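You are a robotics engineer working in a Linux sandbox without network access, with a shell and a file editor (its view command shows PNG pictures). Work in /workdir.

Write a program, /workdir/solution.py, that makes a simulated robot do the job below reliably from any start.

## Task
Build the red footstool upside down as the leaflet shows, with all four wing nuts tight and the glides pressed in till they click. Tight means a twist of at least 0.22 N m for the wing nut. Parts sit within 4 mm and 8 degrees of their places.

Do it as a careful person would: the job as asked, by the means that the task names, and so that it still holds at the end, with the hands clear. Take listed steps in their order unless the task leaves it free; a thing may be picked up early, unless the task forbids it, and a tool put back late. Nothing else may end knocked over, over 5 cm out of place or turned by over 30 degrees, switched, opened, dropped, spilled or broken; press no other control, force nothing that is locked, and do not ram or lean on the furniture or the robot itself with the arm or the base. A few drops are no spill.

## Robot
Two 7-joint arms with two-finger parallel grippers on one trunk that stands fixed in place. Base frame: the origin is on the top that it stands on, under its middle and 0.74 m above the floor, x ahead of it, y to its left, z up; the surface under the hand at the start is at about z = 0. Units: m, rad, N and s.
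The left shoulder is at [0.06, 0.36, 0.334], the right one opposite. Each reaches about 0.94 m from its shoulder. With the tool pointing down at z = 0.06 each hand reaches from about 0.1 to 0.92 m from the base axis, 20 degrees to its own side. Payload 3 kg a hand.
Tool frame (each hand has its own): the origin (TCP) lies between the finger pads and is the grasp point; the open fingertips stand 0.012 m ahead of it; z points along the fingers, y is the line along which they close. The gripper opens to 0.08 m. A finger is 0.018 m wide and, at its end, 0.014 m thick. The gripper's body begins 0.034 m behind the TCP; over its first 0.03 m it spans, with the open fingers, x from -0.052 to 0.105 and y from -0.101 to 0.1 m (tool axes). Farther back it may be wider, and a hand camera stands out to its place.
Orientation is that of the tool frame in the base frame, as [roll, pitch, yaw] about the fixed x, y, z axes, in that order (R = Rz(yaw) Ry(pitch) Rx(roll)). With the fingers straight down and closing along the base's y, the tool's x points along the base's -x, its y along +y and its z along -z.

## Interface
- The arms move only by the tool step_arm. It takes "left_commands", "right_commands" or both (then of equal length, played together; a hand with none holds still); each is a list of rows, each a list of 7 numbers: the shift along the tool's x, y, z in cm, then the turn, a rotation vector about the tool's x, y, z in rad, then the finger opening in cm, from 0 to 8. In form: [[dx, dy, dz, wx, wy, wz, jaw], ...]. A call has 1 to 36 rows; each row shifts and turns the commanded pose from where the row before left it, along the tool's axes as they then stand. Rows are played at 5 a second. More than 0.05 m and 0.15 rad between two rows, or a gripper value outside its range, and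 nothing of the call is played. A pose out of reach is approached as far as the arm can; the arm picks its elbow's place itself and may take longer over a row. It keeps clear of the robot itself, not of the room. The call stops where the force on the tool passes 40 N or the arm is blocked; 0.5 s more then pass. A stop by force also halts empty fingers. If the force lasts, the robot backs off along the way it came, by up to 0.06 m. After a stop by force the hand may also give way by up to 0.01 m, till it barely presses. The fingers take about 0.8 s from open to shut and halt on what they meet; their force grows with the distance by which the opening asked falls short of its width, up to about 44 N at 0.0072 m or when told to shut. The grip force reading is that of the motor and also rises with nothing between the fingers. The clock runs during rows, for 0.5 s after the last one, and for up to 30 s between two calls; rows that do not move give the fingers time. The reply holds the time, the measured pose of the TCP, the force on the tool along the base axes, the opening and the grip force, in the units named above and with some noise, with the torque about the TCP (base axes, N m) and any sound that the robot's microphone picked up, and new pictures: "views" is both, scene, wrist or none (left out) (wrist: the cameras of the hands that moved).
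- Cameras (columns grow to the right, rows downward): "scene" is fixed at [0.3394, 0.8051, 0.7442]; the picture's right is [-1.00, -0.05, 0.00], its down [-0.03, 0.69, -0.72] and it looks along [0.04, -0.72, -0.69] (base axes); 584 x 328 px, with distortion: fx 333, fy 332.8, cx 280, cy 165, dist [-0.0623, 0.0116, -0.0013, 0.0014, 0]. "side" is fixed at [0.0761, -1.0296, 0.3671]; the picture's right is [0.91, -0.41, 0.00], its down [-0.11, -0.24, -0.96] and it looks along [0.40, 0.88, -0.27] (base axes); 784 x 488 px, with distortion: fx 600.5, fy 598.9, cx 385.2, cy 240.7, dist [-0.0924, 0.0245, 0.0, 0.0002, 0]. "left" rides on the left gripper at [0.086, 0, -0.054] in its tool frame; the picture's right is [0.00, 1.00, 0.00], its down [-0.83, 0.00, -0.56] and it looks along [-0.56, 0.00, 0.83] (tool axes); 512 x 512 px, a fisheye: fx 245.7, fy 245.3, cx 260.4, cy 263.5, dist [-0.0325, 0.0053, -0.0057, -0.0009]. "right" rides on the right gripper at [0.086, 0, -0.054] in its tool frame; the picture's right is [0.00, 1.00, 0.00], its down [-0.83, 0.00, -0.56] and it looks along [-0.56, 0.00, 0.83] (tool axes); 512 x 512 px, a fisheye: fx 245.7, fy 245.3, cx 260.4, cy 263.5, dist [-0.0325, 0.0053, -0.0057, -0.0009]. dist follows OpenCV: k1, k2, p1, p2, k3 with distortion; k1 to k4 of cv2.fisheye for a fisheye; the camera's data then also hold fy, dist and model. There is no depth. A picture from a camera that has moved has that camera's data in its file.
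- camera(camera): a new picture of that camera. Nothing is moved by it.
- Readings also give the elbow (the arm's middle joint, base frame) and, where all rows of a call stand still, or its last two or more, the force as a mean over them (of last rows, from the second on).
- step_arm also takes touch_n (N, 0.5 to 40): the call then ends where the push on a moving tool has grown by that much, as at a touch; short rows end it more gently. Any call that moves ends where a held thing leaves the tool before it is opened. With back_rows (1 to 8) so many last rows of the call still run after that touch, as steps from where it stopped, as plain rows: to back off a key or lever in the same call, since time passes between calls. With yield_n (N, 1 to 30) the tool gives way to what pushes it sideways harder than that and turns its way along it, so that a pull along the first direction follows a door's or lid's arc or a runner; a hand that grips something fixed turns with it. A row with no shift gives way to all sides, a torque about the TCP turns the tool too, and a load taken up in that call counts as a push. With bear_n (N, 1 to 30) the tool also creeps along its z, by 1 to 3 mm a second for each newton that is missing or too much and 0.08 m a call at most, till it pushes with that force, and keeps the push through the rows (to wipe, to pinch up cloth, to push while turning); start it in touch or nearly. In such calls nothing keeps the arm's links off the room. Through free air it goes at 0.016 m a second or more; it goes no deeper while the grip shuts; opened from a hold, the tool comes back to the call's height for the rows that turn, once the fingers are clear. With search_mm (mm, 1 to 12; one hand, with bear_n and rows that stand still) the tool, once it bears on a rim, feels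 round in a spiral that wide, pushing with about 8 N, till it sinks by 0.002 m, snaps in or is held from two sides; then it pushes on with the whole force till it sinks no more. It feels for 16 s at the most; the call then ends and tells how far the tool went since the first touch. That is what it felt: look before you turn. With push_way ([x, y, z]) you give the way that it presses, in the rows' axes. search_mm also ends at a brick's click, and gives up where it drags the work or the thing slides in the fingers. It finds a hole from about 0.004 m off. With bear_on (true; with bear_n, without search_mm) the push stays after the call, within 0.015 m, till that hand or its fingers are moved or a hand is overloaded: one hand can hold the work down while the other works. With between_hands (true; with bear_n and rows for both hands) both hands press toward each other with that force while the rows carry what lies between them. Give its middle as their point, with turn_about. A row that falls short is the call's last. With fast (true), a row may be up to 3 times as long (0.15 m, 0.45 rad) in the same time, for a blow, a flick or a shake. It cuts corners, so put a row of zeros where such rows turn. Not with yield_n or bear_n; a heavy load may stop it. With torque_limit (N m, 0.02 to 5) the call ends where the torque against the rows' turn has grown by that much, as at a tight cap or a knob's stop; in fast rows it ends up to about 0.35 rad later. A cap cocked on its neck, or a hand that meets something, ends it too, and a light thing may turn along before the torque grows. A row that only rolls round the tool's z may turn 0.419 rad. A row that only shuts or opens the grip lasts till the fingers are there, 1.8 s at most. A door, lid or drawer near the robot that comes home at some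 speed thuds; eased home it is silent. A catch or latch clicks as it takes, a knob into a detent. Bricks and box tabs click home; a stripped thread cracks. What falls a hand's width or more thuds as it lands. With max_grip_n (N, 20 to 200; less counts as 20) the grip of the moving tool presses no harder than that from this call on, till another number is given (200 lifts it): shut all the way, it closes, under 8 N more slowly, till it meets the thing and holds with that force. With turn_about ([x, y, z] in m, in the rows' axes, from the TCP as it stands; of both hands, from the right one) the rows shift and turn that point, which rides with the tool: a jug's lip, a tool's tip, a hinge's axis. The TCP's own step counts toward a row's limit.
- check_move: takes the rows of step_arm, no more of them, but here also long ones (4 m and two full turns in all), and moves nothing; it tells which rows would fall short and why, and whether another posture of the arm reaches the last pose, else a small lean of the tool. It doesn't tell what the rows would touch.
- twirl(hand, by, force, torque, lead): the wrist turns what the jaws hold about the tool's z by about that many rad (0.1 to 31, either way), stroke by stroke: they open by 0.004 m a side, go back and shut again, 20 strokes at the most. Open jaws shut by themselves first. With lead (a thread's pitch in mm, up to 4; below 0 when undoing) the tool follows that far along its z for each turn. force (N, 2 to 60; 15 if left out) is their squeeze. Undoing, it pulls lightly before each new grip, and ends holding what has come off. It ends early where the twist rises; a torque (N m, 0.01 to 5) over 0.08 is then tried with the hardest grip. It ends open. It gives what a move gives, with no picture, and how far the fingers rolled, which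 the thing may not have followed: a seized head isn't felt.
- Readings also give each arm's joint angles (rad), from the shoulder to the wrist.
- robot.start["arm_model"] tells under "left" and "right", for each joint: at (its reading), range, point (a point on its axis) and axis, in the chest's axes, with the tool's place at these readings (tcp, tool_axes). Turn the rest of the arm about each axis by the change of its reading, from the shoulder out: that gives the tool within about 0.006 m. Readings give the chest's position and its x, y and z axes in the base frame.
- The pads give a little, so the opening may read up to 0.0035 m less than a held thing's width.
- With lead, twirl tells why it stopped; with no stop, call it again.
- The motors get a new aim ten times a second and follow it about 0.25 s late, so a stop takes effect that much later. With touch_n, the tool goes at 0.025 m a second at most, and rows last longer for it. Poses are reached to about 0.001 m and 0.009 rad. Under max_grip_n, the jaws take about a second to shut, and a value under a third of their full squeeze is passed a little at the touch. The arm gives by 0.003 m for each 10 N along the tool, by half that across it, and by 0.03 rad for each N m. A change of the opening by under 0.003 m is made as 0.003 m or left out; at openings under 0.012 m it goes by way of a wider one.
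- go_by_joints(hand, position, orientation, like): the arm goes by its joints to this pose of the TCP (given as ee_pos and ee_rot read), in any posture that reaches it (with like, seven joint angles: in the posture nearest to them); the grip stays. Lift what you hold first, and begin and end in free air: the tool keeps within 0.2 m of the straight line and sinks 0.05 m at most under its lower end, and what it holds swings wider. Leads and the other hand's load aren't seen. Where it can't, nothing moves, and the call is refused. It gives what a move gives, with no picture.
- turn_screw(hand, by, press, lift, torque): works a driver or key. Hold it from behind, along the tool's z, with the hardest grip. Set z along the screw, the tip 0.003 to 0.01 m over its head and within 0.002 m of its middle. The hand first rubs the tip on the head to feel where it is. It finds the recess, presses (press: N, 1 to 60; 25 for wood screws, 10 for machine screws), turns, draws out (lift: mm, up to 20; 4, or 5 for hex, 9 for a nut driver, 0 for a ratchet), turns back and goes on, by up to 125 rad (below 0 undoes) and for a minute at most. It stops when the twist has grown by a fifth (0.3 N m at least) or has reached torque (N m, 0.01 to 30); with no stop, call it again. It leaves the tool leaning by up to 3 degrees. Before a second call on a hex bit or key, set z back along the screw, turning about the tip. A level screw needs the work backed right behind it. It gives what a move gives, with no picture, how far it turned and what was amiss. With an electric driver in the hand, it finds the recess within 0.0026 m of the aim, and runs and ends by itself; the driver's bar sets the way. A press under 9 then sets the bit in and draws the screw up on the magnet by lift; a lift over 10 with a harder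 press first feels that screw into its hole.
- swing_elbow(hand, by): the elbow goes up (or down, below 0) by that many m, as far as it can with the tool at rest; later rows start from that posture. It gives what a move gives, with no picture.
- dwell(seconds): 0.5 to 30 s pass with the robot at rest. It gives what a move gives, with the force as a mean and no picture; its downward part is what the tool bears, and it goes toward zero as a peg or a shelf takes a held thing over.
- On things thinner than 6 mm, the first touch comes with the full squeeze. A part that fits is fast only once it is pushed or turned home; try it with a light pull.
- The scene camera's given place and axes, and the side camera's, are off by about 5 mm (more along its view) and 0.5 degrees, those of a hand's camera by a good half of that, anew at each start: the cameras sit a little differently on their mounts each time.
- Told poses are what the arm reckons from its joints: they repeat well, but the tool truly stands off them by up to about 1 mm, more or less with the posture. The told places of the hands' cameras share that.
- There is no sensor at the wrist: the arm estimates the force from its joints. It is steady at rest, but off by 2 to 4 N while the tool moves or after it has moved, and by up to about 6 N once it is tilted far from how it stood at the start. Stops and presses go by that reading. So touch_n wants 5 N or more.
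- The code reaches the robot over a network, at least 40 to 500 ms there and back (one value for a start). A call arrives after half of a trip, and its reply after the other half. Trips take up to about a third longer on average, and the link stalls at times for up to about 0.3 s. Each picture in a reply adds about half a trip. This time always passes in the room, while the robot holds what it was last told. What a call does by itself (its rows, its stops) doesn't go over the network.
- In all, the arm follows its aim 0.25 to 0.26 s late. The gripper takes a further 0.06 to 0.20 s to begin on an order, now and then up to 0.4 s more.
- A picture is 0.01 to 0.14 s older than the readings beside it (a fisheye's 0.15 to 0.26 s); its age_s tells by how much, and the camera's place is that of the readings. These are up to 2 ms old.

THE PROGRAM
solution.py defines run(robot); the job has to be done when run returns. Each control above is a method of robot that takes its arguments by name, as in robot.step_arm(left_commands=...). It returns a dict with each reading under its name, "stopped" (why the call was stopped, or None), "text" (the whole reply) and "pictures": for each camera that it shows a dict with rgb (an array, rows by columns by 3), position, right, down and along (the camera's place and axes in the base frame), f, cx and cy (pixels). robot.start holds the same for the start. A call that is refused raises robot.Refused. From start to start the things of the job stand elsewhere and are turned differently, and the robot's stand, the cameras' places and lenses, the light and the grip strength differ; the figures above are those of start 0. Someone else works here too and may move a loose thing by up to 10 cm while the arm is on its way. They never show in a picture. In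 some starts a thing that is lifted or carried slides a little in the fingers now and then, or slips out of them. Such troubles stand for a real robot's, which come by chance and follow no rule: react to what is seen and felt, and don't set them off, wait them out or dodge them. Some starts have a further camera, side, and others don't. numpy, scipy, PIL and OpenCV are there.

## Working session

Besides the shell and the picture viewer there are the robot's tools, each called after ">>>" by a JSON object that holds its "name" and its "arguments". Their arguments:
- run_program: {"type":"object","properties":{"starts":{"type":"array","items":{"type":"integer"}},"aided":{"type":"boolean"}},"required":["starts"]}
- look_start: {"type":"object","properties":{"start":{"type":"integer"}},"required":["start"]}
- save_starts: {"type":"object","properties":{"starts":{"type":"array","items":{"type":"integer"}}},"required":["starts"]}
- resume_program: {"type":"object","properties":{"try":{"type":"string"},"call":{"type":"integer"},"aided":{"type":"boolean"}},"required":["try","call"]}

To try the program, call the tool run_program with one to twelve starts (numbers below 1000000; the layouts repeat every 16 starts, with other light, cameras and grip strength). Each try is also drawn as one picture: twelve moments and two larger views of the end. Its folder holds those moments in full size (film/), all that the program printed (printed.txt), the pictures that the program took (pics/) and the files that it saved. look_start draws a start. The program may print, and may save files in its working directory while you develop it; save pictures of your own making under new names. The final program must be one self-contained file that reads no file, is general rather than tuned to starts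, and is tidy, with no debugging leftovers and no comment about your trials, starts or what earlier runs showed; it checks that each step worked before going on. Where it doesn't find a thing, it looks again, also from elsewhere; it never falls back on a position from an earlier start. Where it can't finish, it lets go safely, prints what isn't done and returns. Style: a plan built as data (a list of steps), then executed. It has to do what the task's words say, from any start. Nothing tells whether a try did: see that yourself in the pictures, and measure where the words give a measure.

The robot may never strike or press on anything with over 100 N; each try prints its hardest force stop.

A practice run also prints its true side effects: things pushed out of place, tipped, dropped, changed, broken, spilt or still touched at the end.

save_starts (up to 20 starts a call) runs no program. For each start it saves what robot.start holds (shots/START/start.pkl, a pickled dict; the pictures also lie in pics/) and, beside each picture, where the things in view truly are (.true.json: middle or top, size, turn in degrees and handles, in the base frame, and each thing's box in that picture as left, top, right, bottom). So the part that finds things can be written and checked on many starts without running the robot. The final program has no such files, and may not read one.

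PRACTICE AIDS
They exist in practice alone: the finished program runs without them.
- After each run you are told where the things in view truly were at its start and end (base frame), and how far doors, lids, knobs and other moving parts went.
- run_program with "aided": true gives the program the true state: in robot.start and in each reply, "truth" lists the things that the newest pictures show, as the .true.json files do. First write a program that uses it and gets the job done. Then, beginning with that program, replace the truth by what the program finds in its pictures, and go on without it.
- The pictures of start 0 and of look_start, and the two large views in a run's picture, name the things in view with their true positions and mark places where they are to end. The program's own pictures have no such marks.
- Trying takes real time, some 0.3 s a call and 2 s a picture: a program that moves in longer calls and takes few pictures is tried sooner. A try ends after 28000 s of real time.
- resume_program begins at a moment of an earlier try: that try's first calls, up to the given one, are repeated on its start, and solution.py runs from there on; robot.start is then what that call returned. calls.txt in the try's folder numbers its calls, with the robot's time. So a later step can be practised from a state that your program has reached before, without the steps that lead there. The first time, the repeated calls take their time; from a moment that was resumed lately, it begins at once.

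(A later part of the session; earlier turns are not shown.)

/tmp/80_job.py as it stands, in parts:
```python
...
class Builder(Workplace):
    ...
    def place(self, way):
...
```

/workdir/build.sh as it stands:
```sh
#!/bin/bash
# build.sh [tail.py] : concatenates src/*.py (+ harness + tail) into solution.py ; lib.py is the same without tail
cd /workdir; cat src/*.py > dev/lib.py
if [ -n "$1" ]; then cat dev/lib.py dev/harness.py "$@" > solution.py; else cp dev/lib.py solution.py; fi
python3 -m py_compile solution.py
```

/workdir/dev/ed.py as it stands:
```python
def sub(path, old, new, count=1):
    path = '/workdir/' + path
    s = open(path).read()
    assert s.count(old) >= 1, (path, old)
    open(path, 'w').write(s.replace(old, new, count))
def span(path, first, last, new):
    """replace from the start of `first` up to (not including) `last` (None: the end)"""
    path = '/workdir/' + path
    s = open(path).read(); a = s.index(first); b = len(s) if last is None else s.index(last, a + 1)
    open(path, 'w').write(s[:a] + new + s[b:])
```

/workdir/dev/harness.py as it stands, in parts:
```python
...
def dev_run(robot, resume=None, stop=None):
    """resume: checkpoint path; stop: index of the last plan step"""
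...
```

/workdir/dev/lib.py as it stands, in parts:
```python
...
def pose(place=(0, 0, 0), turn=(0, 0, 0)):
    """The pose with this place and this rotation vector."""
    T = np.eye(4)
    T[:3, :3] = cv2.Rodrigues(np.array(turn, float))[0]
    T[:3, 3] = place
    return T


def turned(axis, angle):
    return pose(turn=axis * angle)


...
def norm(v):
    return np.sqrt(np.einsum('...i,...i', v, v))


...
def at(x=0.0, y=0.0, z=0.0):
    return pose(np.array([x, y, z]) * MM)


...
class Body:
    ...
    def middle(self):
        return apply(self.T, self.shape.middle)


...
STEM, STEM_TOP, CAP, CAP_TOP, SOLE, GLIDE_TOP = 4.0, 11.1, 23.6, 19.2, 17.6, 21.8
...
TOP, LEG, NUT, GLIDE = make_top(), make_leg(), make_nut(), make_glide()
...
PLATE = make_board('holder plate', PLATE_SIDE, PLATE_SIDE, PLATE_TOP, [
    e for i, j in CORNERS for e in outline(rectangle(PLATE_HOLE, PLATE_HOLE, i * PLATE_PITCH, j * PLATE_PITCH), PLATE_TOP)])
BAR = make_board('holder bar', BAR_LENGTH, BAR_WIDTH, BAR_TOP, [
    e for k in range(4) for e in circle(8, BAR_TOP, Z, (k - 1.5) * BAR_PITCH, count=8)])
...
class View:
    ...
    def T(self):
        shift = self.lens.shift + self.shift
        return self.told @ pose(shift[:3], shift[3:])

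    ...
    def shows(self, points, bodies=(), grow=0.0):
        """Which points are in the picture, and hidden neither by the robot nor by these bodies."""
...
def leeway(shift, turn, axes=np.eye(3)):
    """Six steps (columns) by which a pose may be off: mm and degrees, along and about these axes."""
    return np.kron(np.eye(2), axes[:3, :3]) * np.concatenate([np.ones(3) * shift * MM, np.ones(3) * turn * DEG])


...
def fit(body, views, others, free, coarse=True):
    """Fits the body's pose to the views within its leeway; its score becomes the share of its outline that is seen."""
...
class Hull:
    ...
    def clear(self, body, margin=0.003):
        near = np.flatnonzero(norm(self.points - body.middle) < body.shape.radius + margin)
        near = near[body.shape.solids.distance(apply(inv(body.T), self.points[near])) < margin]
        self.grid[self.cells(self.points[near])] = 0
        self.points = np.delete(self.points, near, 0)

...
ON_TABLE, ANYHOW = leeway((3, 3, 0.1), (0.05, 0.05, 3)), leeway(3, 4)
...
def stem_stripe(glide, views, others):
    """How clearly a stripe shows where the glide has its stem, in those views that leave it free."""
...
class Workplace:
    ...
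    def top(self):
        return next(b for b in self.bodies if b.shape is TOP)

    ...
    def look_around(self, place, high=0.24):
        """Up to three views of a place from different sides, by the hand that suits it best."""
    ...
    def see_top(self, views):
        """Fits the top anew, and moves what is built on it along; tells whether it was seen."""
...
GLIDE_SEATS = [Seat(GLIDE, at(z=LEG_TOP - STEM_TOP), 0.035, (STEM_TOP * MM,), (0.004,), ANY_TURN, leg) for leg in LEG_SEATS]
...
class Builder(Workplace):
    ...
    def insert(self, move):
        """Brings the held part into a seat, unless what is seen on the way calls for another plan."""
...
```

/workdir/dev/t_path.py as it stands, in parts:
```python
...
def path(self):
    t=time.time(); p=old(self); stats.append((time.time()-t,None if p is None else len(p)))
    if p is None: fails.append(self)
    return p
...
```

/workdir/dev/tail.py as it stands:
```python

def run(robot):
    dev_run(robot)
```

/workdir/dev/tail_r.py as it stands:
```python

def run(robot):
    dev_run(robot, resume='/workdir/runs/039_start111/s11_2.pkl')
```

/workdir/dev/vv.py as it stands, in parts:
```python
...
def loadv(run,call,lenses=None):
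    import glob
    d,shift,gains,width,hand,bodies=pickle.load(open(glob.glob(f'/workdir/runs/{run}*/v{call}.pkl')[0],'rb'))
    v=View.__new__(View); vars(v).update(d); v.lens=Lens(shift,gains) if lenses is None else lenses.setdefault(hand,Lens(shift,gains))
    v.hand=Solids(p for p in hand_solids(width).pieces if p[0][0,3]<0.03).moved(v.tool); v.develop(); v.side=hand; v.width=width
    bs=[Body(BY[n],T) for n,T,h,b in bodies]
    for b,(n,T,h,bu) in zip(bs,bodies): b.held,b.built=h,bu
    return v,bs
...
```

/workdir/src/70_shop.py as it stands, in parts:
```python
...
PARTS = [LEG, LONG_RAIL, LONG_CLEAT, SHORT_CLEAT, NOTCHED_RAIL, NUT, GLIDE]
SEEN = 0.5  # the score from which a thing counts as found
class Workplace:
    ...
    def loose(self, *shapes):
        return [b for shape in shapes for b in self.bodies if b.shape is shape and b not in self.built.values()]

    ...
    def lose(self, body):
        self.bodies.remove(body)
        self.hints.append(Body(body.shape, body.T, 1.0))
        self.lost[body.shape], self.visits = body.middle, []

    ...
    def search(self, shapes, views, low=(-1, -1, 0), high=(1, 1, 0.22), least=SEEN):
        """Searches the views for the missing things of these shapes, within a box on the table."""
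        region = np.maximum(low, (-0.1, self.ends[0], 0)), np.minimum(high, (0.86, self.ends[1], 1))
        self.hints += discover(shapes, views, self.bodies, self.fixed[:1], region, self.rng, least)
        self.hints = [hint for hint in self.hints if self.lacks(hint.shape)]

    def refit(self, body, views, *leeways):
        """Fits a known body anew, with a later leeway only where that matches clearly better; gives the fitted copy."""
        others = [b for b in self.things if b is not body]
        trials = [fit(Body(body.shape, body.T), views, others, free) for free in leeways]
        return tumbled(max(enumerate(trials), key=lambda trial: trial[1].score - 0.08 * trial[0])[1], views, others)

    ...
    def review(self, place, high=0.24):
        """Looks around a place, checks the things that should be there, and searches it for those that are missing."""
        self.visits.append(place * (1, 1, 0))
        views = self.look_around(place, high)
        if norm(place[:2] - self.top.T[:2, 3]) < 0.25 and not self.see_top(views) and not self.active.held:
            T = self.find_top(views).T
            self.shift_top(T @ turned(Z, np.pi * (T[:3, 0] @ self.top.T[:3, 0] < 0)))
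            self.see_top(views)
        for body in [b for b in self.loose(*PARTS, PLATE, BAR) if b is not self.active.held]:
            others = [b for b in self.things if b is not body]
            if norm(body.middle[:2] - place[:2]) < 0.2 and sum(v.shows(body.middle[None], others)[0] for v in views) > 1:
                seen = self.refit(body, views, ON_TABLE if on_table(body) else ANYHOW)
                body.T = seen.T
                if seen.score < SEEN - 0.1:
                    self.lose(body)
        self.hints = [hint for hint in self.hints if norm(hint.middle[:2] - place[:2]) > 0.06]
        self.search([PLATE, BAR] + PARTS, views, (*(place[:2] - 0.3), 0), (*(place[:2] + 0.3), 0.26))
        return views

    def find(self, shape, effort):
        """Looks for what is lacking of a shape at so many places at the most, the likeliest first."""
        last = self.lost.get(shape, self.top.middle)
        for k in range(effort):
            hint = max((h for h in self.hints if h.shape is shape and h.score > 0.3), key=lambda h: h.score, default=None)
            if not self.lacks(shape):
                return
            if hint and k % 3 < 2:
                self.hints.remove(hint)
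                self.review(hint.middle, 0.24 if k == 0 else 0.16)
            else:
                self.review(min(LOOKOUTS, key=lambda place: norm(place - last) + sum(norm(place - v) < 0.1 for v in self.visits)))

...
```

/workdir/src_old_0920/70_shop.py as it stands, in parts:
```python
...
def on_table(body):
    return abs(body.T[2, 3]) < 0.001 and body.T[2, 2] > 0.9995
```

>>> {"name": "resume_program", "arguments": {"try": "039_start111", "call": 1062}}

```text
start 111: the program ran to its end; ended at 2699 s after 159 calls; force stops 1, the hardest at 40 N; side effects: none; picture: runs/040_start111/film.png
truly, at the start (base frame, m): padded footstool top middle [0.292, -0.117, 0.069], turned -88.0 degrees; turned leg middle [0.342, 0.315, 0.089], turned -56.0 degrees; turned leg middle [-0.007, 0.146, 0.089], turned 68.0 degrees; turned leg middle [0.563, 0.159, 0.089], turned 121.0 degrees; turned leg middle [0.511, -0.013, 0.089], turned 21.0 degrees; long rail middle [0.415, -0.425, 0.024], turned -87.0 degrees; long rail middle [0.474, -0.389, 0.024], turned 94.0 degrees; notched rail middle [0.342, -0.489, 0.024], turned 70.0 degrees; notched rail middle [0.383, -0.642, 0.024], turned 23.0 degrees; long cleat middle [0.279, -0.45, 0.006], turned -87.0 degrees; short cleat middle [0.187, -0.427, 0.006], turned 88.0 degrees; wing nut middle [0.075, -0.059, 0.01], turned 90.0 degrees; wing nut middle [0.137, -0.246, 0.01], turned 15.0 degrees; wing nut middle [0.16, 0.088, 0.01], turned 161.0 degrees; wing nut middle [0.215, 0.32, 0.01], turned -132.0 degrees; floor glide middle [0.036, -0.075, 0.011], turned -87.0 degrees
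truly, at the end (base frame, m): padded footstool top middle [0.29, -0.111, 0.069], turned -91.0 degrees; turned leg middle [0.217, 0.0, 0.144], turned -91.0 degrees; turned leg middle [0.214, -0.22, 0.144], turned 0.0 degrees; turned leg middle [0.364, -0.222, 0.144], turned 87.0 degrees; turned leg middle [0.367, -0.002, 0.144], turned 180.0 degrees; long rail middle [0.215, -0.11, 0.092], turned 89.0 degrees; long rail middle [0.366, -0.111, 0.092], turned -91.0 degrees; notched rail middle [0.289, -0.221, 0.092], turned 179.0 degrees; notched rail middle [0.291, -0.001, 0.092], turned 179.0 degrees; long cleat middle [0.291, -0.111, 0.11], turned 89.0 degrees; short cleat middle [0.29, -0.111, 0.122], turned 179.0 degrees; wing nut middle [0.29, -0.169, 0.126], turned -139.0 degrees; wing nut middle [0.25, -0.11, 0.144], turned -111.0 degrees; wing nut middle [0.291, -0.053, 0.131], turned 109.0 degrees; wing nut middle [0.33, -0.111, 0.143], turned 128.0 degrees; floor glide middle [0.537, 0.24, 0.011], turned -56.0 degrees
press the glides till they click: the glide is not in its bore
press the glides till they click: the left hand fell short
press the glides till they click: the left hand met something
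press the glides till they click: the left hand met something
press the glides till they click: the left hand met something
press the glides till they click: the left hand met something
press the glides till they click: the left hand met something
press the glides till they click: the left hand fell short
press the glides till they click: the left hand fell short
press the glides till they click: the left hand fell short
FAILED press the glides till they click
```

```bash
cd /workdir; dev/lg.sh 040_start111 1062 1125 | cut -c1-170 | head -110
```

```text
#1063 t2383.4 l J p [366.3 -230.1 290.8] w0.0
-- prepare l0.0 y179 p0 n1 z256 (0.1s)
#1064 V
 top True at [290.4 -111.29 0.45] moved [-0.3 6.88 0.47] 0.6
 refit leg 0.61 [363.7 -221.6 56.0] yaw 88.0 tilt 0.4 moved [0.2 1.6 -0.0] [-0.0 0.2 -0.3]
#1065 t2387.2 l 5 touch=10 p [364.8 -221.3 271.7] w0.0
#1066 t2392.1 l 26 touch=30 p [365 -222.3 267.3] w0.0 row20 TOUCH
#1067 t2393.2 l 2 p [365 -221.3 290] w0.0
!! TROUBLE the glide is not in its bore < run dev_run carry_out action press
-- review [365 -221.3 290]
#1068 t2395.2 l J p [226.1 -221.4 320.6] w0.0
#1069 V
#1070 t2399.3 l J p [295.5 -101.7 319.7] w0.0
#1071 V
#1072 t2403.2 l J p [434.8 -101.2 320.2] w0.0
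#1073 V
 top True at [290.9 -110.99 0.24] moved [0.39 0.08 -0.21] 0.1
 hints [('glide', [657.0, -311.0, 183.0], 0.2), ('glide', [636.0, -310.0, 148.0], 0.19), ('glide', [608.0, -306.0, 78.0], 0.11)]
-- review [560 -280 0]
#1074 t2414.1 l J p [629.4 -160.2 320.1] w0.0
#1075 V
#1076 t2417.1 l J p [559.8 -248.3 240.4] w0.0
#1077 V
#1078 t2421.7 l J p [528.8 -280.1 240.3] w0.0
#1079 V
 hints [('glide', [657.0, -311.0, 183.0], 0.2), ('glide', [636.0, -310.0, 148.0], 0.19)]
-- review [360 0 0]
#1080 t2429.3 l J p [239.7 -69 320.5] w0.0
#1081 V
#1082 t2433.1 l J p [240.2 69.1 320] w0.0
#1083 V
#1084 t2437.3 l J p [359.6 138.6 320.2] w0.0
#1085 V
 top True at [290.88 -111.24 0.24] moved [0.11 -0.25 -0.01] -0.0
 refit holder plate 0.92 [378.3 159.7 -0.2] yaw 179.9 tilt 0.0 moved [0.5 0.4 -0.0] [0 0 -0.0]
 found glide 0.81 [213.1 -225.4 234.6] yaw 98.7 tilt 1.2 moved [0 0 0] [0 0 0]
 hints []
-- choose glide: l0.7 x0 z24 p-0 w24 d4 from [213 -225 235] to [366 -222 222] (0.5s)
#1086 t2448.5 l 1 p [360.6 137.9 320.3] w40.0
#1087 t2451.0 l J p [212.8 -225.4 323.9] w40.0
#1088 V
 refit glide 0.55 [213.5 -226.4 235.0] yaw -74.5 tilt 1.0 moved [1.1 0.0 0.3] [-0.0 0.1 -0]
#1089 t2454.5 l 7 touch=10 p [213.4 -226.3 289.1] w40.0
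#1090 V
 refit glide 0.33 [213.5 -226.2 234.8] yaw -74.5 tilt 1.1 moved [-0.2 0.0 -0.2] [-0.0 -0.0 0]
#1091 t2458.0 l 7 touch=10 p [213.6 -226.2 258.8] w40.0
#1092 t2459.3 l 1 p [213.6 -226.2 259] w21.8
#1093 t2461.1 l 5 p [213.3 -225.6 324.2] w21.8
#1094 V
 held glide 0.16 [213.5 -225.6 299.8] yaw -74.5 tilt 1.1 moved [0.4 0.0 0.2] [0.0 -0.0 -0]
#1095 t2466.7 l J p [365.7 -221.6 280.7] w21.8
#1096 V
 held glide 0.58 [367.7 -222.7 257.1] yaw 160.3 tilt 1.6 moved [1.7 0.2 -0.6] [0.1 2.1 -0.0]
 SLID [1.72 0.23 -0.61] [0.15 2.18 -0.03] score 0.68
 top True at [290.68 -111.31 0.02] moved [-0.22 -0.05 -0.21] 0.0
 refit leg 0.49 [364.9 -222.1 55.5] yaw 87.7 tilt 0.2 moved [-0.0 -0.0 0.1] [-0.5 0.2 -0.3]
#1097 t2469.7 l 1 p [362.9 -221.1 280.9] w21.8
#1098 t2471.2 l 4 touch=10 p [363 -221.2 269.8] F [-2.3 1.4 7.2] w21.8
#1099 t2472.2 l 1 touch=10 p [362.9 -222 270.1] F [-2 1.8 13.1] w21.8
!! TROUBLE the left hand fell short < set_in carry insert feel reach
#1100 t2473.2 l 1 p [363.3 -220.3 270.6] w21.8
#1101 t2474.2 l 1 p [362.7 -222 281.4] w21.8
#1102 V
 held glide 0.59 [364.0 -223.2 257.6] yaw 159.3 tilt 0.8 moved [-0.1 0.1 0.0] [0.1 0.1 -0.0]
-- review [362.9 -222 270.1]
#1103 t2477.4 l J p [502 -222.3 320.8] w21.8
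#1104 V
#1105 t2481.0 l J p [431.8 -102 320.2] w21.8
#1106 V
#1107 t2484.9 l J p [294.1 -102.1 319.5] w22.0
#1108 V
 top True at [290.94 -110.93 0.25] moved [0.13 0.36 0.22] -0.0
 hints []
-- choose glide: l0.4 x2 z24 p-2 w23 d4 held to [364 -222 223] (0.2s)
#1109 t2491.3 l J p [362.6 -199.6 298.2] w22.0
#1110 t2492.6 l J p [366.4 -220.8 281.6] w22.0
#1111 V
 held glide 0.42 [364.5 -221.4 257.8] yaw 39.7 tilt 0.3 moved [0.2 -0.0 -0.0] [-0.0 -0.2 0]
 top True at [290.8 -110.71 0.29] moved [0 0.22 0.04] -0.0
 refit leg 0.47 [364.7 -221.8 55.6] yaw 87.0 tilt 0.1 moved [-0.2 0.3 -0.1] [-0.0 -0.0 -0.6]
#1112 t2495.6 l 1 p [366.1 -220.7 281.5] w22.0
#1113 t2497.4 l 4 touch=10 p [366.3 -221.2 271.2] w22.0 row4 TOUCH
!! TROUBLE the left hand met something < set_in carry insert feel reach
#1114 t2498.3 l 1 p [366 -220.9 281.8] w22.0
#1115 V
 held glide 0.50 [364.3 -221.6 257.9] yaw 39.0 tilt 0.2 moved [-0.0 -0.0 0.1] [-0.0 -0.0 0]
-- review [366.3 -221.2 271.2]
#1116 t2501.4 l J p [227.6 -221.4 320.2] w22.0
#1117 V
#1118 t2505.6 l J p [296.8 -101.2 320.2] w22.0
#1119 V
#1120 t2509.5 l J p [435.6 -101.9 320.6] w22.0
#1121 V
 top True at [291.01 -110.99 0.26] moved [0.16 -0.31 -0.03] 0.0
 hints []
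-- choose glide: l0.3 x2 z24 p-2 w23 d4 held to [364 -222 223] (0.2s)
#1122 t2515.8 l J p [365.4 -223.4 281] w22.0
#1123 V
 held glide 0.34 [364.5 -222.2 257.3] yaw -33.2 tilt 0.4 moved [-0.1 -0.0 0.0] [-0.0 0.0 0.0]
 top True at [290.91 -111.33 -0.06] moved [-0.05 -0.31 -0.32] 0.0
 refit leg 0.45 [364.6 -221.6 55.3] yaw 87.2 tilt 0.1 moved [0.5 0.0 0.0] [0.1 -0.1 0.1]
#1124 t2518.5 l 1 p [365.6 -223.4 281.3] w22.0
#1125 t2520.3 l 4 touch=10 p [366.1 -223.7 270.7] w22.0 row4 TOUCH
!! TROUBLE the left hand met something < set_in carry insert feel reach
```

```bash
cd /workdir/dev; cat > /tmp/e.py <<'E'
from ed import *
span('src/70_shop.py','        for body in [b for b in self.loose(*PARTS, PLATE, BAR) if b is not self.active.held]:','        return views\n\n    def find(','''
        def in_sight(body, within):
            others = [b for b in self.things if b is not body]
            return norm(body.middle[:2] - place[:2]) < within and sum(v.shows(body.middle[None], others)[0] for v in views) > 1

        for body in [b for b in self.loose(*PARTS, PLATE, BAR) if b is not self.active.held and in_sight(b, 0.2)]:
            seen = self.refit(body, views, ON_TABLE if on_table(body) else ANYHOW)
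            body.T = seen.T
            if seen.score < SEEN - 0.1:
                self.lose(body)
        self.hints = [hint for hint in self.hints if not in_sight(hint, 0.06)]
        self.search([PLATE, BAR] + PARTS, views, (*(place[:2] - 0.3), 0), (*(place[:2] + 0.3), 0.27))
''')
sub('src/70_shop.py','self.review(hint.middle, 0.24 if k == 0 else 0.16)','self.review(hint.middle, max(0.16 + hint.middle[2], 0.24 * (k == 0)))')
E
PYTHONPATH=.:$PYTHONPATH python3 /tmp/e.py; cd ..; ./build.sh dev/tail_r.py; sed -n '/def review/,/def survey/p' src/70_shop.py
```

```text
    def review(self, place, high=0.24):
        """Looks around a place, checks the things that should be there, and searches it for those that are missing."""
        self.visits.append(place * (1, 1, 0))
        views = self.look_around(place, high)
        if norm(place[:2] - self.top.T[:2, 3]) < 0.25 and not self.see_top(views) and not self.active.held:
            T = self.find_top(views).T
            self.shift_top(T @ turned(Z, np.pi * (T[:3, 0] @ self.top.T[:3, 0] < 0)))
            self.see_top(views)

        def in_sight(body, within):
            others = [b for b in self.things if b is not body]
            return norm(body.middle[:2] - place[:2]) < within and sum(v.shows(body.middle[None], others)[0] for v in views) > 1

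        for body in [b for b in self.loose(*PARTS, PLATE, BAR) if b is not self.active.held and in_sight(b, 0.2)]:
            seen = self.refit(body, views, ON_TABLE if on_table(body) else ANYHOW)
            body.T = seen.T
            if seen.score < SEEN - 0.1:
                self.lose(body)
        self.hints = [hint for hint in self.hints if not in_sight(hint, 0.06)]
        self.search([PLATE, BAR] + PARTS, views, (*(place[:2] - 0.3), 0), (*(place[:2] + 0.3), 0.27))
        return views

    def find(self, shape, effort):
        """Looks for what is lacking of a shape at so many places at the most, the likeliest first."""
        last = self.lost.get(shape, self.top.middle)
        for k in range(effort):
            hint = max((h for h in self.hints if h.shape is shape and h.score > 0.3), key=lambda h: h.score, default=None)
            if not self.lacks(shape):
                return
            if hint and k % 3 < 2:
                self.hints.remove(hint)
                self.review(hint.middle, max(0.16 + hint.middle[2], 0.24 * (k == 0)))
            else:
                self.review(min(LOOKOUTS, key=lambda place: norm(place - last) + sum(norm(place - v) < 0.1 for v in self.visits)))

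    def survey(self):
```

```bash
cd /workdir/dev; cat > /tmp/e.py <<'E'
from ed import *
sub('src/70_shop.py','max(0.16 + hint.middle[2], 0.24 * (k == 0)))','np.clip(0.16 + hint.middle[2], 0.24 * (k == 0), 0.4))')
E
PYTHONPATH=.:$PYTHONPATH python3 /tmp/e.py; cd ..; ./build.sh dev/tail_r.py
```

```text
(no output)
```

>>> {"name": "resume_program", "arguments": {"try": "039_start111", "call": 1062}}

```text
start 111: the program ran to its end; ended at 2676 s after 152 calls; force stops 0; side effects: none; picture: runs/041_start111/film.png
truly, at the start (base frame, m): padded footstool top middle [0.292, -0.117, 0.069], turned -88.0 degrees; turned leg middle [0.342, 0.315, 0.089], turned -56.0 degrees; turned leg middle [-0.007, 0.146, 0.089], turned 68.0 degrees; turned leg middle [0.563, 0.159, 0.089], turned 121.0 degrees; turned leg middle [0.511, -0.013, 0.089], turned 21.0 degrees; long rail middle [0.415, -0.425, 0.024], turned -87.0 degrees; long rail middle [0.474, -0.389, 0.024], turned 94.0 degrees; notched rail middle [0.342, -0.489, 0.024], turned 70.0 degrees; notched rail middle [0.383, -0.642, 0.024], turned 23.0 degrees; long cleat middle [0.279, -0.45, 0.006], turned -87.0 degrees; short cleat middle [0.187, -0.427, 0.006], turned 88.0 degrees; wing nut middle [0.075, -0.059, 0.01], turned 90.0 degrees; wing nut middle [0.137, -0.246, 0.01], turned 15.0 degrees; wing nut middle [0.16, 0.088, 0.01], turned 161.0 degrees; wing nut middle [0.215, 0.32, 0.01], turned -132.0 degrees; floor glide middle [0.036, -0.075, 0.011], turned -87.0 degrees
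truly, at the end (base frame, m): padded footstool top middle [0.29, -0.111, 0.069], turned -91.0 degrees; turned leg middle [0.217, -0.001, 0.144], turned -91.0 degrees; turned leg middle [0.214, -0.22, 0.144], turned 0.0 degrees; turned leg middle [0.364, -0.222, 0.144], turned 87.0 degrees; turned leg middle [0.367, -0.002, 0.144], turned 180.0 degrees; long rail middle [0.215, -0.11, 0.092], turned 89.0 degrees; long rail middle [0.366, -0.111, 0.092], turned -91.0 degrees; notched rail middle [0.289, -0.221, 0.092], turned 179.0 degrees; notched rail middle [0.291, -0.001, 0.092], turned 179.0 degrees; long cleat middle [0.291, -0.111, 0.11], turned 89.0 degrees; short cleat middle [0.29, -0.111, 0.122], turned 179.0 degrees; wing nut middle [0.29, -0.169, 0.126], turned -139.0 degrees; wing nut middle [0.25, -0.11, 0.144], turned -111.0 degrees; wing nut middle [0.291, -0.053, 0.131], turned 109.0 degrees; wing nut middle [0.33, -0.111, 0.143], turned 128.0 degrees; floor glide middle [0.541, 0.241, 0.011], turned -86.0 degrees
press the glides till they click: the glide is not in its bore
press the glides till they click: the left hand fell short
press the glides till they click: the left hand fell short
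press the glides till they click: the left hand met something
press the glides till they click: the left hand fell short
press the glides till they click: the left hand met something
press the glides till they click: the left hand met something
press the glides till they click: the left hand met something
press the glides till they click: the left hand fell short
press the glides till they click: the left hand fell short
FAILED press the glides till they click
```

```bash
cd /workdir; dev/lg.sh 041_start111 1062 1125 | grep -vE "^#[0-9]+ V" | cut -c1-170 | head -60; cd dev; python3 vv.py 041_start111 1 1 1075 1077 1079
```

```text
#1063 t2383.4 l J p [366.3 -230.1 290.8] w0.0
-- prepare l0.0 y179 p0 n1 z256 (0.1s)
 top True at [290.39 -111.28 0.5] moved [-0.26 6.89 0.52] 0.6
 refit leg 0.64 [363.6 -221.7 56.0] yaw 87.9 tilt 0.5 moved [0.1 1.7 -0.0] [-0.0 0.3 -0.4]
#1065 t2387.2 l 5 touch=10 p [365.1 -221.2 271.3] w0.0
#1066 t2392.2 l 26 touch=30 p [366.3 -224.3 267.3] w0.0 row21 TOUCH
#1067 t2393.4 l 2 p [365.7 -224.1 289.9] w0.0
!! TROUBLE the glide is not in its bore < run dev_run carry_out action press
-- review [365.7 -224.1 289.9]
#1068 t2395.3 l J p [227 -224 320] w0.0
#1070 t2399.5 l J p [296.5 -104.5 319.8] w0.0
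#1072 t2403.4 l J p [435 -103.8 319.9] w0.0
 top True at [290.83 -111.04 0.34] moved [0.37 -0 -0.16] 0.1
 found glide 0.72 [212.8 -226.4 233.9] yaw -101.4 tilt 1.5 moved [0 0 0] [0 0 0]
 hints []
-- choose glide: l0.7 x0 z24 p-0 w24 d4 from [213 -226 234] to [365 -222 222] (0.5s)
#1074 t2410.9 l 1 p [435.2 -104 320.1] w40.0
#1075 t2413.2 l J p [214.4 -226 322.8] w40.0
 refit glide 0.39 [211.9 -227.4 234.5] yaw -164.6 tilt 1.4 moved [1.1 0.7 0.6] [0.0 0.1 0]
#1077 t2417.4 l 7 touch=10 p [212.8 -227.8 288.3] w40.0
 refit glide 0.45 [212.6 -227.2 234.1] yaw -164.6 tilt 1.6 moved [-0.7 -0.0 -0.3] [0.0 -0.1 0]
#1079 t2420.9 l 7 touch=10 p [212.8 -227.7 258.7] w40.0
#1080 t2422.2 l 1 p [212.8 -227.6 258.8] w22.1
#1081 t2424.0 l 5 p [213.1 -227.2 323.1] w22.1
 held glide 0.45 [213.0 -227.0 298.6] yaw -164.5 tilt 1.7 moved [0.6 0.2 0.2] [0.1 0.1 -0]
#1083 t2427.5 l J p [365.5 -222 281.3] w22.1
 held glide 0.70 [367.6 -223.2 258.4] yaw 160.0 tilt 2.1 moved [1.6 -0.0 -1.1] [0 2.1 0]
 SLID [1.68 -0.02 -1.1] [0 2.19 0] score 0.80
 top True at [290.47 -111.2 0.02] moved [-0.34 -0.11 -0.31] -0.0
 refit leg 0.44 [364.6 -222.0 55.4] yaw 87.7 tilt 0.2 moved [0.1 -0.2 0.1] [-0.4 0.2 -0.2]
#1085 t2430.5 l 1 p [362.8 -220.7 280.8] w22.1
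#1086 t2432.0 l 4 touch=10 p [362.9 -221.1 269.6] F [-3 0.6 7.2] w22.1
#1087 t2433.0 l 1 touch=10 p [363.5 -221.4 269.6] F [-4.3 1.4 15.2] w22.1
!! TROUBLE the left hand fell short < set_in carry insert feel reach
#1088 t2433.9 l 1 p [363 -220.1 271.3] w22.1
#1089 t2434.8 l 1 p [363.7 -221.2 281.2] w22.1
 held glide 0.59 [365.5 -222.3 257.5] yaw 159.8 tilt 0.2 moved [0.1 0.0 0.2] [0.0 0.0 -0.0]
-- review [363.5 -221.4 269.6]
#1091 t2438.0 l J p [501.9 -221.7 319.2] w22.1
#1093 t2441.6 l J p [432.9 -100.9 319.8] w22.1
#1095 t2445.5 l J p [294.2 -101 319.7] w22.1
 top True at [290.94 -110.83 0.27] moved [0.35 0.31 0.25] -0.0
 hints []
-- choose glide: l0.3 x2 z24 p-2 w23 d4 held to [365 -221 223] (0.2s)
#1097 t2451.4 l J p [366.9 -221.4 281.1] w22.1
 held glide 0.42 [365.1 -221.2 257.5] yaw 3.7 tilt 0.2 moved [-0.2 -0.1 -0.0] [-0.1 0.2 0.0]
 top True at [290.74 -111.14 0.05] moved [-0.07 -0.26 -0.22] 0.0
 refit leg 0.41 [364.5 -221.9 55.4] yaw 87.2 tilt 0.0 moved [-0.1 0.4 0] [-0.0 -0.1 -0.4]
#1099 t2454.4 l 1 p [366.6 -222.2 280.9] w22.1
#1100 t2455.9 l 4 touch=10 p [366.3 -222.9 269.8] F [-2 0.5 7.5] w22.1
#1101 t2456.8 l 1 touch=10 p [366.1 -222.2 270] F [-1.7 0.2 15.1] w22.1
!! TROUBLE the left hand fell short < set_in carry insert feel reach
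#1102 t2457.8 l 1 p [365.9 -221 270.5] w22.1
#1103 t2458.7 l 1 p [366.5 -222 281.8] w22.1
 held glide 0.57 [364.8 -221.9 257.8] yaw 3.2 tilt 0.0 moved [-0 -0.1 0.1] [-0.1 0.1 0.0]
-- review [366.1 -222.2 270]
#1105 t2462.4 l J p [228.2 -222.6 320] w22.1
#1107 t2467.2 l J p [296.9 -102.6 319.9] w22.1
#1109 t2471.1 l J p [434.9 -103.1 319.9] w22.1
 top True at [290.81 -111.02 -0.3] moved [-0.1 0.11 -0.35] 0.0Traceback (most recent call last):
  File "/workdir/dev/vv.py", line 16, in <module>
    c=c.split(':'); v,bs=loadv(run,c[0]); z=zoom if len(c)==1 else zoom*512/int(c[3])
                         ~~~~~^^^^^^^^^^
  File "/workdir/dev/vv.py", line 6, in loadv
    d,shift,gains,width,hand,bodies=pickle.load(open(glob.glob(f'/workdir/runs/{run}*/v{call}.pkl')[0],'rb'))
                                                     ~~~~~~~~~~~~~~~~~~~~~~~~~~~~~~~~~~~~~~~~~~~~~~^^^
IndexError: list index out of range
```

View /workdir/pics/tmp.png

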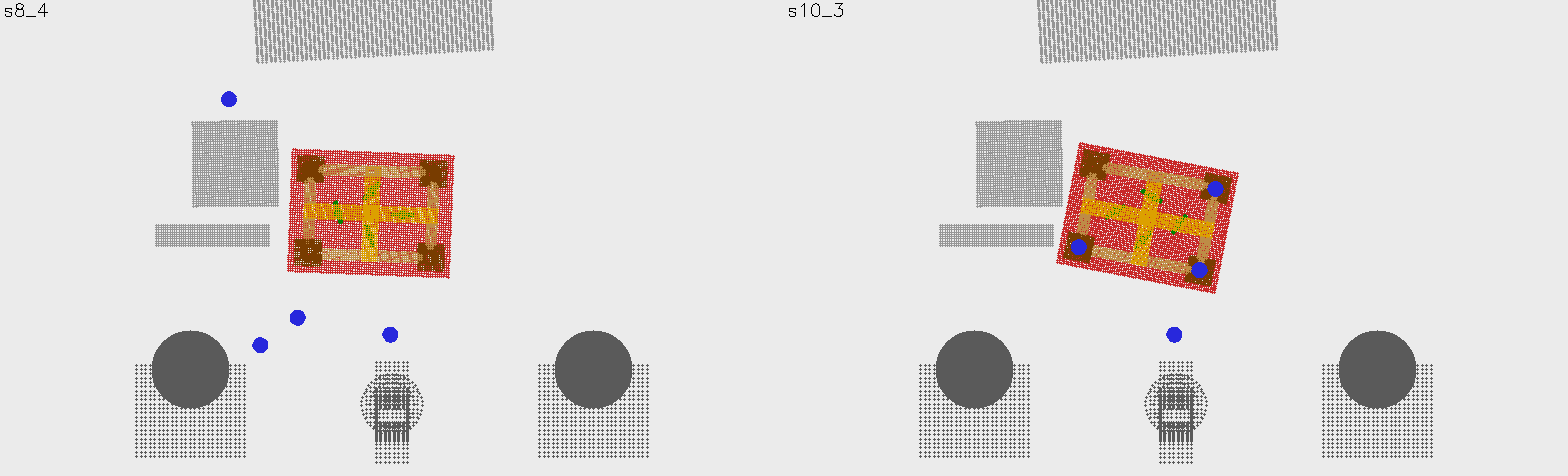

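```bash
cd /workdir; cat > dev/tail_r.py <<'E'

def run(robot):
    global restore
    old = restore
    def restore(robot, path):
        shop, extra = old(robot, path)
        shop.see_top(shop.look_around(shop.top.middle))
        for seat in GLIDE_SEATS: shop.lose(shop.built.pop(seat))
        shop.clicked.clear()
        return shop, (11, None)
    dev_run(robot, resume='/workdir/runs/039_start111/s11_2.pkl')
E
./build.sh dev/tail_r.py
```

```text
(no output)
```

>>> {"name": "resume_program", "arguments": {"try": "039_start111", "call": 1062}}

```text
start 111: the program ran to its end; ended at 3200 s after 333 calls; force stops 0; side effects: none; picture: runs/042_start111/film.png
truly, at the start (base frame, m): padded footstool top middle [0.292, -0.117, 0.069], turned -88.0 degrees; turned leg middle [0.342, 0.315, 0.089], turned -56.0 degrees; turned leg middle [-0.007, 0.146, 0.089], turned 68.0 degrees; turned leg middle [0.563, 0.159, 0.089], turned 121.0 degrees; turned leg middle [0.511, -0.013, 0.089], turned 21.0 degrees; long rail middle [0.415, -0.425, 0.024], turned -87.0 degrees; long rail middle [0.474, -0.389, 0.024], turned 94.0 degrees; notched rail middle [0.342, -0.489, 0.024], turned 70.0 degrees; notched rail middle [0.383, -0.642, 0.024], turned 23.0 degrees; long cleat middle [0.279, -0.45, 0.006], turned -87.0 degrees; short cleat middle [0.187, -0.427, 0.006], turned 88.0 degrees; wing nut middle [0.075, -0.059, 0.01], turned 90.0 degrees; wing nut middle [0.137, -0.246, 0.01], turned 15.0 degrees; wing nut middle [0.16, 0.088, 0.01], turned 161.0 degrees; wing nut middle [0.215, 0.32, 0.01], turned -132.0 degrees; floor glide middle [0.036, -0.075, 0.011], turned -87.0 degrees
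truly, at the end (base frame, m): padded footstool top middle [0.29, -0.111, 0.069], turned -91.0 degrees; turned leg middle [0.217, -0.001, 0.144], turned -91.0 degrees; turned leg middle [0.214, -0.22, 0.144], turned 0.0 degrees; turned leg middle [0.364, -0.221, 0.144], turned 88.0 degrees; turned leg middle [0.367, -0.002, 0.144], turned 180.0 degrees; long rail middle [0.215, -0.11, 0.092], turned 89.0 degrees; long rail middle [0.366, -0.111, 0.092], turned -91.0 degrees; notched rail middle [0.289, -0.221, 0.092], turned 179.0 degrees; notched rail middle [0.292, -0.001, 0.092], turned 179.0 degrees; long cleat middle [0.291, -0.111, 0.11], turned 89.0 degrees; short cleat middle [0.29, -0.111, 0.122], turned 179.0 degrees; wing nut middle [0.29, -0.169, 0.126], turned -139.0 degrees; wing nut middle [0.25, -0.11, 0.144], turned -111.0 degrees; wing nut middle [0.291, -0.053, 0.131], turned 109.0 degrees; wing nut middle [0.33, -0.111, 0.143], turned 128.0 degrees; floor glide middle [-0.038, -0.292, 0.012], turned 168.0 degrees
press the glides till they click: the glide is not where it was
press the glides till they click: the glide is not in its bore
press the glides till they click: the glide is not where it was
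press the glides till they click: the glide is not where it was
press the glides till they click: the glide is out of reach
press the glides till they click: the glide is out of reach
press the glides till they click: the glide is out of reach
press the glides till they click: the glide is out of reach
press the glides till they click: the glide is out of reach
FAILED press the glides till they click
```

```bash
cd /workdir; grep -nE "^(!!|-- |== saved)|found|hints \[\(" runs/042_start111/log.txt | cut -c1-190 | head -70
```

```text
9:-- review [216.87  -0.4  234.04]
18:  found glide score 0.58 at [ 356.38 -225.62  260.99] yaw -41.1 tilt 157.3 moved [0. 0. 0.] [0. 0. 0.]
19:  found glide score 0.63 at [ 210.51 -228.24  263.07] yaw -0.9 tilt 165.2 moved [0. 0. 0.] [0. 0. 0.]
20:  hints [('glide', [215.0, -221.0, 234.0], 1.0), ('glide', [367.0, -222.0, 234.0], 1.0), ('glide', [368.0, -3.0, 233.0], 1.0), ('glide', [216.0, -1.0, 251.0], 0.49), ('glide', [369.0, -7.
21:-- review [ 214.92 -220.87  233.97]
31:  hints [('glide', [367.0, -222.0, 234.0], 1.0), ('glide', [368.0, -3.0, 233.0], 1.0), ('glide', [216.0, -1.0, 251.0], 0.49), ('glide', [369.0, -7.0, 254.0], 0.45), ('glide', [72.0, -239.
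32:-- review [360.   0.   0.]
41:  hints [('glide', [367.0, -222.0, 234.0], 1.0), ('glide', [368.0, -3.0, 233.0], 1.0), ('glide', [216.0, -1.0, 251.0], 0.49), ('glide', [369.0, -7.0, 254.0], 0.45), ('glide', [72.0, -239.
42:-- review [ 367.46 -222.42  233.69]
53:  found glide score 0.57 at [224.2  -10.31 241.18] yaw -139.7 tilt 30.3 moved [0. 0. 0.] [0. 0. 0.]
54:  found glide score 0.57 at [362.03  -8.19 266.13] yaw 19.1 tilt 153.6 moved [0. 0. 0.] [0. 0. 0.]
56:-- choose glide: l1.2 x0 z26 p-20 w24 d4 from [224. -10. 241.] to [216.   0. 223.] (0.5s)
64:!! TROUBLE the glide is not where it was < press set_in carry take see
66:-- review [212.8  -1.9 294.6]
76:  found glide score 0.67 at [217.67  -5.13 264.6 ] yaw 122.4 tilt 177.4 moved [0. 0. 0.] [0. 0. 0.]
77:  hints [('glide', [365.0, -10.0, 253.0], 1.0), ('glide', [95.0, -254.0, 84.0], 0.27), ('glide', [54.0, -254.0, 87.0], 0.15)]
78:-- review [365.32  -9.79 252.8 ]
88:  hints [('glide', [95.0, -254.0, 84.0], 0.27), ('glide', [54.0, -254.0, 87.0], 0.15), ('glide', [372.0, -9.0, 251.0], 0.45)]
89:-- review [371.69  -8.66 251.49]
99:  found glide score 0.77 at [369.27 -10.73 233.88] yaw -164.2 tilt 0.8 moved [0. 0. 0.] [0. 0. 0.]
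101:-- choose glide: l5.7 x-4 z21 p-90 w24 d4 from [218.  -5. 264.] to [216.  -0. 223.] (1.0s)
136:-- prepare l0.0 y179 p-0 n1 z255 (0.6s)
143:!! TROUBLE the glide is not in its bore < run dev_run carry_out action press
144:-- review [217.9  -0.9 290.1]
154:  hints [('glide', [216.0, -2.0, 233.0], 1.0), ('glide', [337.0, 91.0, 249.0], 0.28), ('glide', [435.0, 89.0, 160.0], 0.21), ('glide', [506.0, 47.0, 77.0], 0.17)]
155:-- review [216.26  -2.33 232.59]
165:  found glide score 0.59 at [221.53   0.01 254.57] yaw -50.9 tilt 161.3 moved [0. 0. 0.] [0. 0. 0.]
167:-- choose glide: l8.0 x-0 z6 p140 w24 d6 from [222.   0. 255.] SPOT tilt90 to [540. 251.  12.] (6.5s)
175:!! TROUBLE the glide is not where it was < press set_in carry take see
177:-- review [219.2  -0.7 278.7]
187:  found glide score 0.80 at [217.56  -1.17 256.02] yaw -163.9 tilt 177.0 moved [0. 0. 0.] [0. 0. 0.]
189:-- choose glide: l7.9 x-0 z6 p130 w24 d6 from [218.  -1. 256.] SPOT tilt90 to [540. 251.  12.] (2.9s)
213:-- choose glide: l2.4 x3 z26 p-60 w24 d4 from [539. 251.  12.] to [217.  -2. 222.] (0.4s)
249:-- prepare l0.0 y179 p-0 n1 z257 (0.4s)
256:== saved s11_1 at call 1216, cpu 93 t2768 mem 192
257:-- choose glide: l7.0 x0 z18 p90 w24 d4 from [ 213. -227.  264.] to [ 214. -220.  222.] (2.9s)
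263:!! TROUBLE the glide is not where it was < press set_in carry take see
264:-- review [ 212.9 -226.8  319.5]
274:  hints [('glide', [213.0, -225.0, 246.0], 0.34), ('glide', [73.0, -238.0, 67.0], 0.15), ('glide', [52.0, -241.0, 56.0], 0.11)]
275:-- review [ 212.94 -224.87  246.18]
284:  hints [('glide', [73.0, -238.0, 67.0], 0.15), ('glide', [52.0, -241.0, 56.0], 0.11), ('glide', [210.0, -226.0, 246.0], 0.35), ('glide', [212.0, -6.0, 254.0], 0.28)]
285:-- review [ 209.65 -225.69  245.82]
294:  hints [('glide', [73.0, -238.0, 67.0], 0.15), ('glide', [52.0, -241.0, 56.0], 0.11), ('glide', [212.0, -6.0, 254.0], 0.28), ('glide', [210.0, -228.0, 254.0], 0.41)]
295:-- review [ 360. -280.    0.]
303:  hints [('glide', [73.0, -238.0, 67.0], 0.15), ('glide', [52.0, -241.0, 56.0], 0.11), ('glide', [212.0, -6.0, 254.0], 0.28), ('glide', [210.0, -228.0, 254.0], 0.41), ('glide', [210.0, -
304:-- choose glide: l8.4 x-0 z6 p140 w24 d6 from [ 362. -228.  256.] SPOT tilt90 to [540. 251.  12.] (3.4s)
328:-- choose glide: l2.4 x3 z26 p-60 w24 d4 from [539. 251.  12.] to [ 214. -220.  223.] (0.2s)
367:-- prepare l0.0 y179 p-0 n1 z257 (0.9s)
375:== saved s11_2 at call 1294, cpu 135 t2957 mem 223
376:-- review [ 210.4  -228.08  253.93]
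385:  hints [('glide', [73.0, -238.0, 67.0], 0.15), ('glide', [52.0, -241.0, 56.0], 0.11), ('glide', [212.0, -6.0, 254.0], 0.28), ('glide', [575.0, -315.0, 11.0], 0.33), ('glide', [565.0, -1
386:-- review [ 575.06 -314.99   10.9 ]
398:  hints [('glide', [73.0, -238.0, 67.0], 0.15), ('glide', [52.0, -241.0, 56.0], 0.11), ('glide', [212.0, -6.0, 254.0], 0.28), ('glide', [565.0, -13.0, 9.0], 0.27), ('glide', [50.0, -256.
399:-- review [140.   0.   0.]
410:  hints [('glide', [73.0, -238.0, 67.0], 0.15), ('glide', [52.0, -241.0, 56.0], 0.11), ('glide', [212.0, -6.0, 254.0], 0.28), ('glide', [565.0, -13.0, 9.0], 0.27), ('glide', [50.0, -256.
411:-- choose glide: r0.8 x0 z24 p-0 w24 d4 from [369. -12. 233.] to [ 367. -222.  222.] (0.3s)
444:-- prepare r0.0 y44 p-0 n1 z256 (1.0s)
451:== saved s11_3 at call 1345, cpu 158 t3067 mem 253
452:-- review [368.37  -8.8  263.92]
461:  hints [('glide', [73.0, -238.0, 67.0], 0.15), ('glide', [52.0, -241.0, 56.0], 0.11), ('glide', [212.0, -6.0, 254.0], 0.28), ('glide', [565.0, -13.0, 9.0], 0.27), ('glide', [50.0, -256.
462:-- review [569.78 -30.3    8.91]
469:  found glide score 0.75 at [ 576.76 -262.49    1.9 ] yaw 31.8 tilt 50.0 moved [0. 0. 0.] [0. 0. 0.]
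471:-- choose glide: None (1.2s)
472:-- loosen glide [ 583.85 -258.09    8.91]
473:-- aside glide: None (0.5s)
474:!! TROUBLE the glide cannot be set aside < set_in <lambda> _loosen loosen put_aside
475:!! TROUBLE the glide cannot be raked out < set_in <lambda> _loosen loosen rake
476:!! TROUBLE the glide is out of reach < press set_in <lambda> _loosen loosen
477:-- review [567.3 -31.6 168.5]
485:-- choose glide: None (1.1s)
```

```bash
cd /workdir; sed -n 9,19p runs/042_start111/log.txt | cut -c1-60 | grep views; sed -n 66,76p runs/042_start111/log.txt | cut -c1-60 | grep views; sed -n 155,165p runs/042_start111/log.txt | cut -c1-60 | grep views;  sed -n 462,469p runs/042_start111/log.txt | cut -c1-60 | grep views
```

```text
#1071 t2401.8 l step_ar left_=2 views=wrist p [135.9  45.7 3
#1073 t2406.5 l step_ar left_=2 views=wrist p [263.3  80.6 3
#1075 t2410.9 l step_ar left_=2 views=wrist p [297.8 -46.5 3
#1102 t2493.2 l step_ar left_=2 views=wrist p [ 281.7 -121.8
#1104 t2496.7 l step_ar left_=2 views=wrist p [351.   -1.9 3
#1106 t2500.1 l step_ar left_=2 views=wrist p [282.  118.  3
#1154 t2624.6 l step_ar left_=2 views=wrist p [123.9  -2.4 3
#1156 t2629.3 l step_ar left_=2 views=wrist p [216.1  90.2 3
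#1158 t2633.9 l step_ar left_=2 views=wrist p [309.3  -1.8 3
#1353 t3094.4 r step_ar right=2 views=wrist p [486.7  17.7 2
#1355 t3097.2 r step_ar right=2 views=wrist p [566.7 -28.9 1
#1357 t3100.9 r step_ar right=2 views=wrist p [567.3 -31.6 1
```

```bash
cd /workdir/dev; cat > /tmp/t.py <<'E'
import sys; sys.path.insert(0,'/workdir/dev')
from vv import *
for calls,places in (((1071,1073,1075),[(0.369,-0.0107,0.234),(0.2177,-0.005,0.2335),(0.213,-0.2265,0.234)]),((1102,1104,1106),[(0.2177,-0.005,0.2335),(0.369,-0.0107,0.234)])):
    vs=[loadv('042_start111',c) for c in calls]; bs=[b for b in vs[0][1] if b.shape is not GLIDE]; vs=[v for v,_ in vs]
    for p in places:
        g=fit(Body(GLIDE,pose(p)),vs,bs,leeway(1.5,2)); tw=fit(Body(GLIDE,g.T@at(z=STEM_TOP+CAP_TOP+1)@turned(X,np.pi)),vs,bs,leeway(1.5,2))
        print(calls[0],g.T[:3,3].round(3),round(g.score,2),round(tw.score,2),[round(float(stem_stripe(g,[v],bs)),2) for v in vs],[round(float(stem_stripe(tw,[v],bs)),2) for v in vs])
E
OMP_NUM_THREADS=1 python3 /tmp/t.py; python3 vv.py 042_start111 1 0 1102 1104 1106 1154 1156 1158
```

```text
1071 [ 0.369 -0.011  0.234] 0.76 0.79 [0.0, 0.0, 0.0] [0.0, 0.0, 0.0]
1071 [ 0.217 -0.005  0.234] 0.78 0.8 [0.0, 0.0, 0.0] [0.01, 0.01, 0.01]
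1071 [ 0.213 -0.227  0.234] 0.73 0.76 [0.0, 0.0, 0.0] [0.04, 0.0, 0.0]
1102 [ 0.217 -0.005  0.234] 0.64 0.63 [0.0, 0.0, 0.0] [0.0, 0.22, 0.02]
1102 [ 0.369 -0.012  0.234] 0.66 0.68 [0.0, 0.0, 0.0] [0.1, 0.0, 0.03]
```

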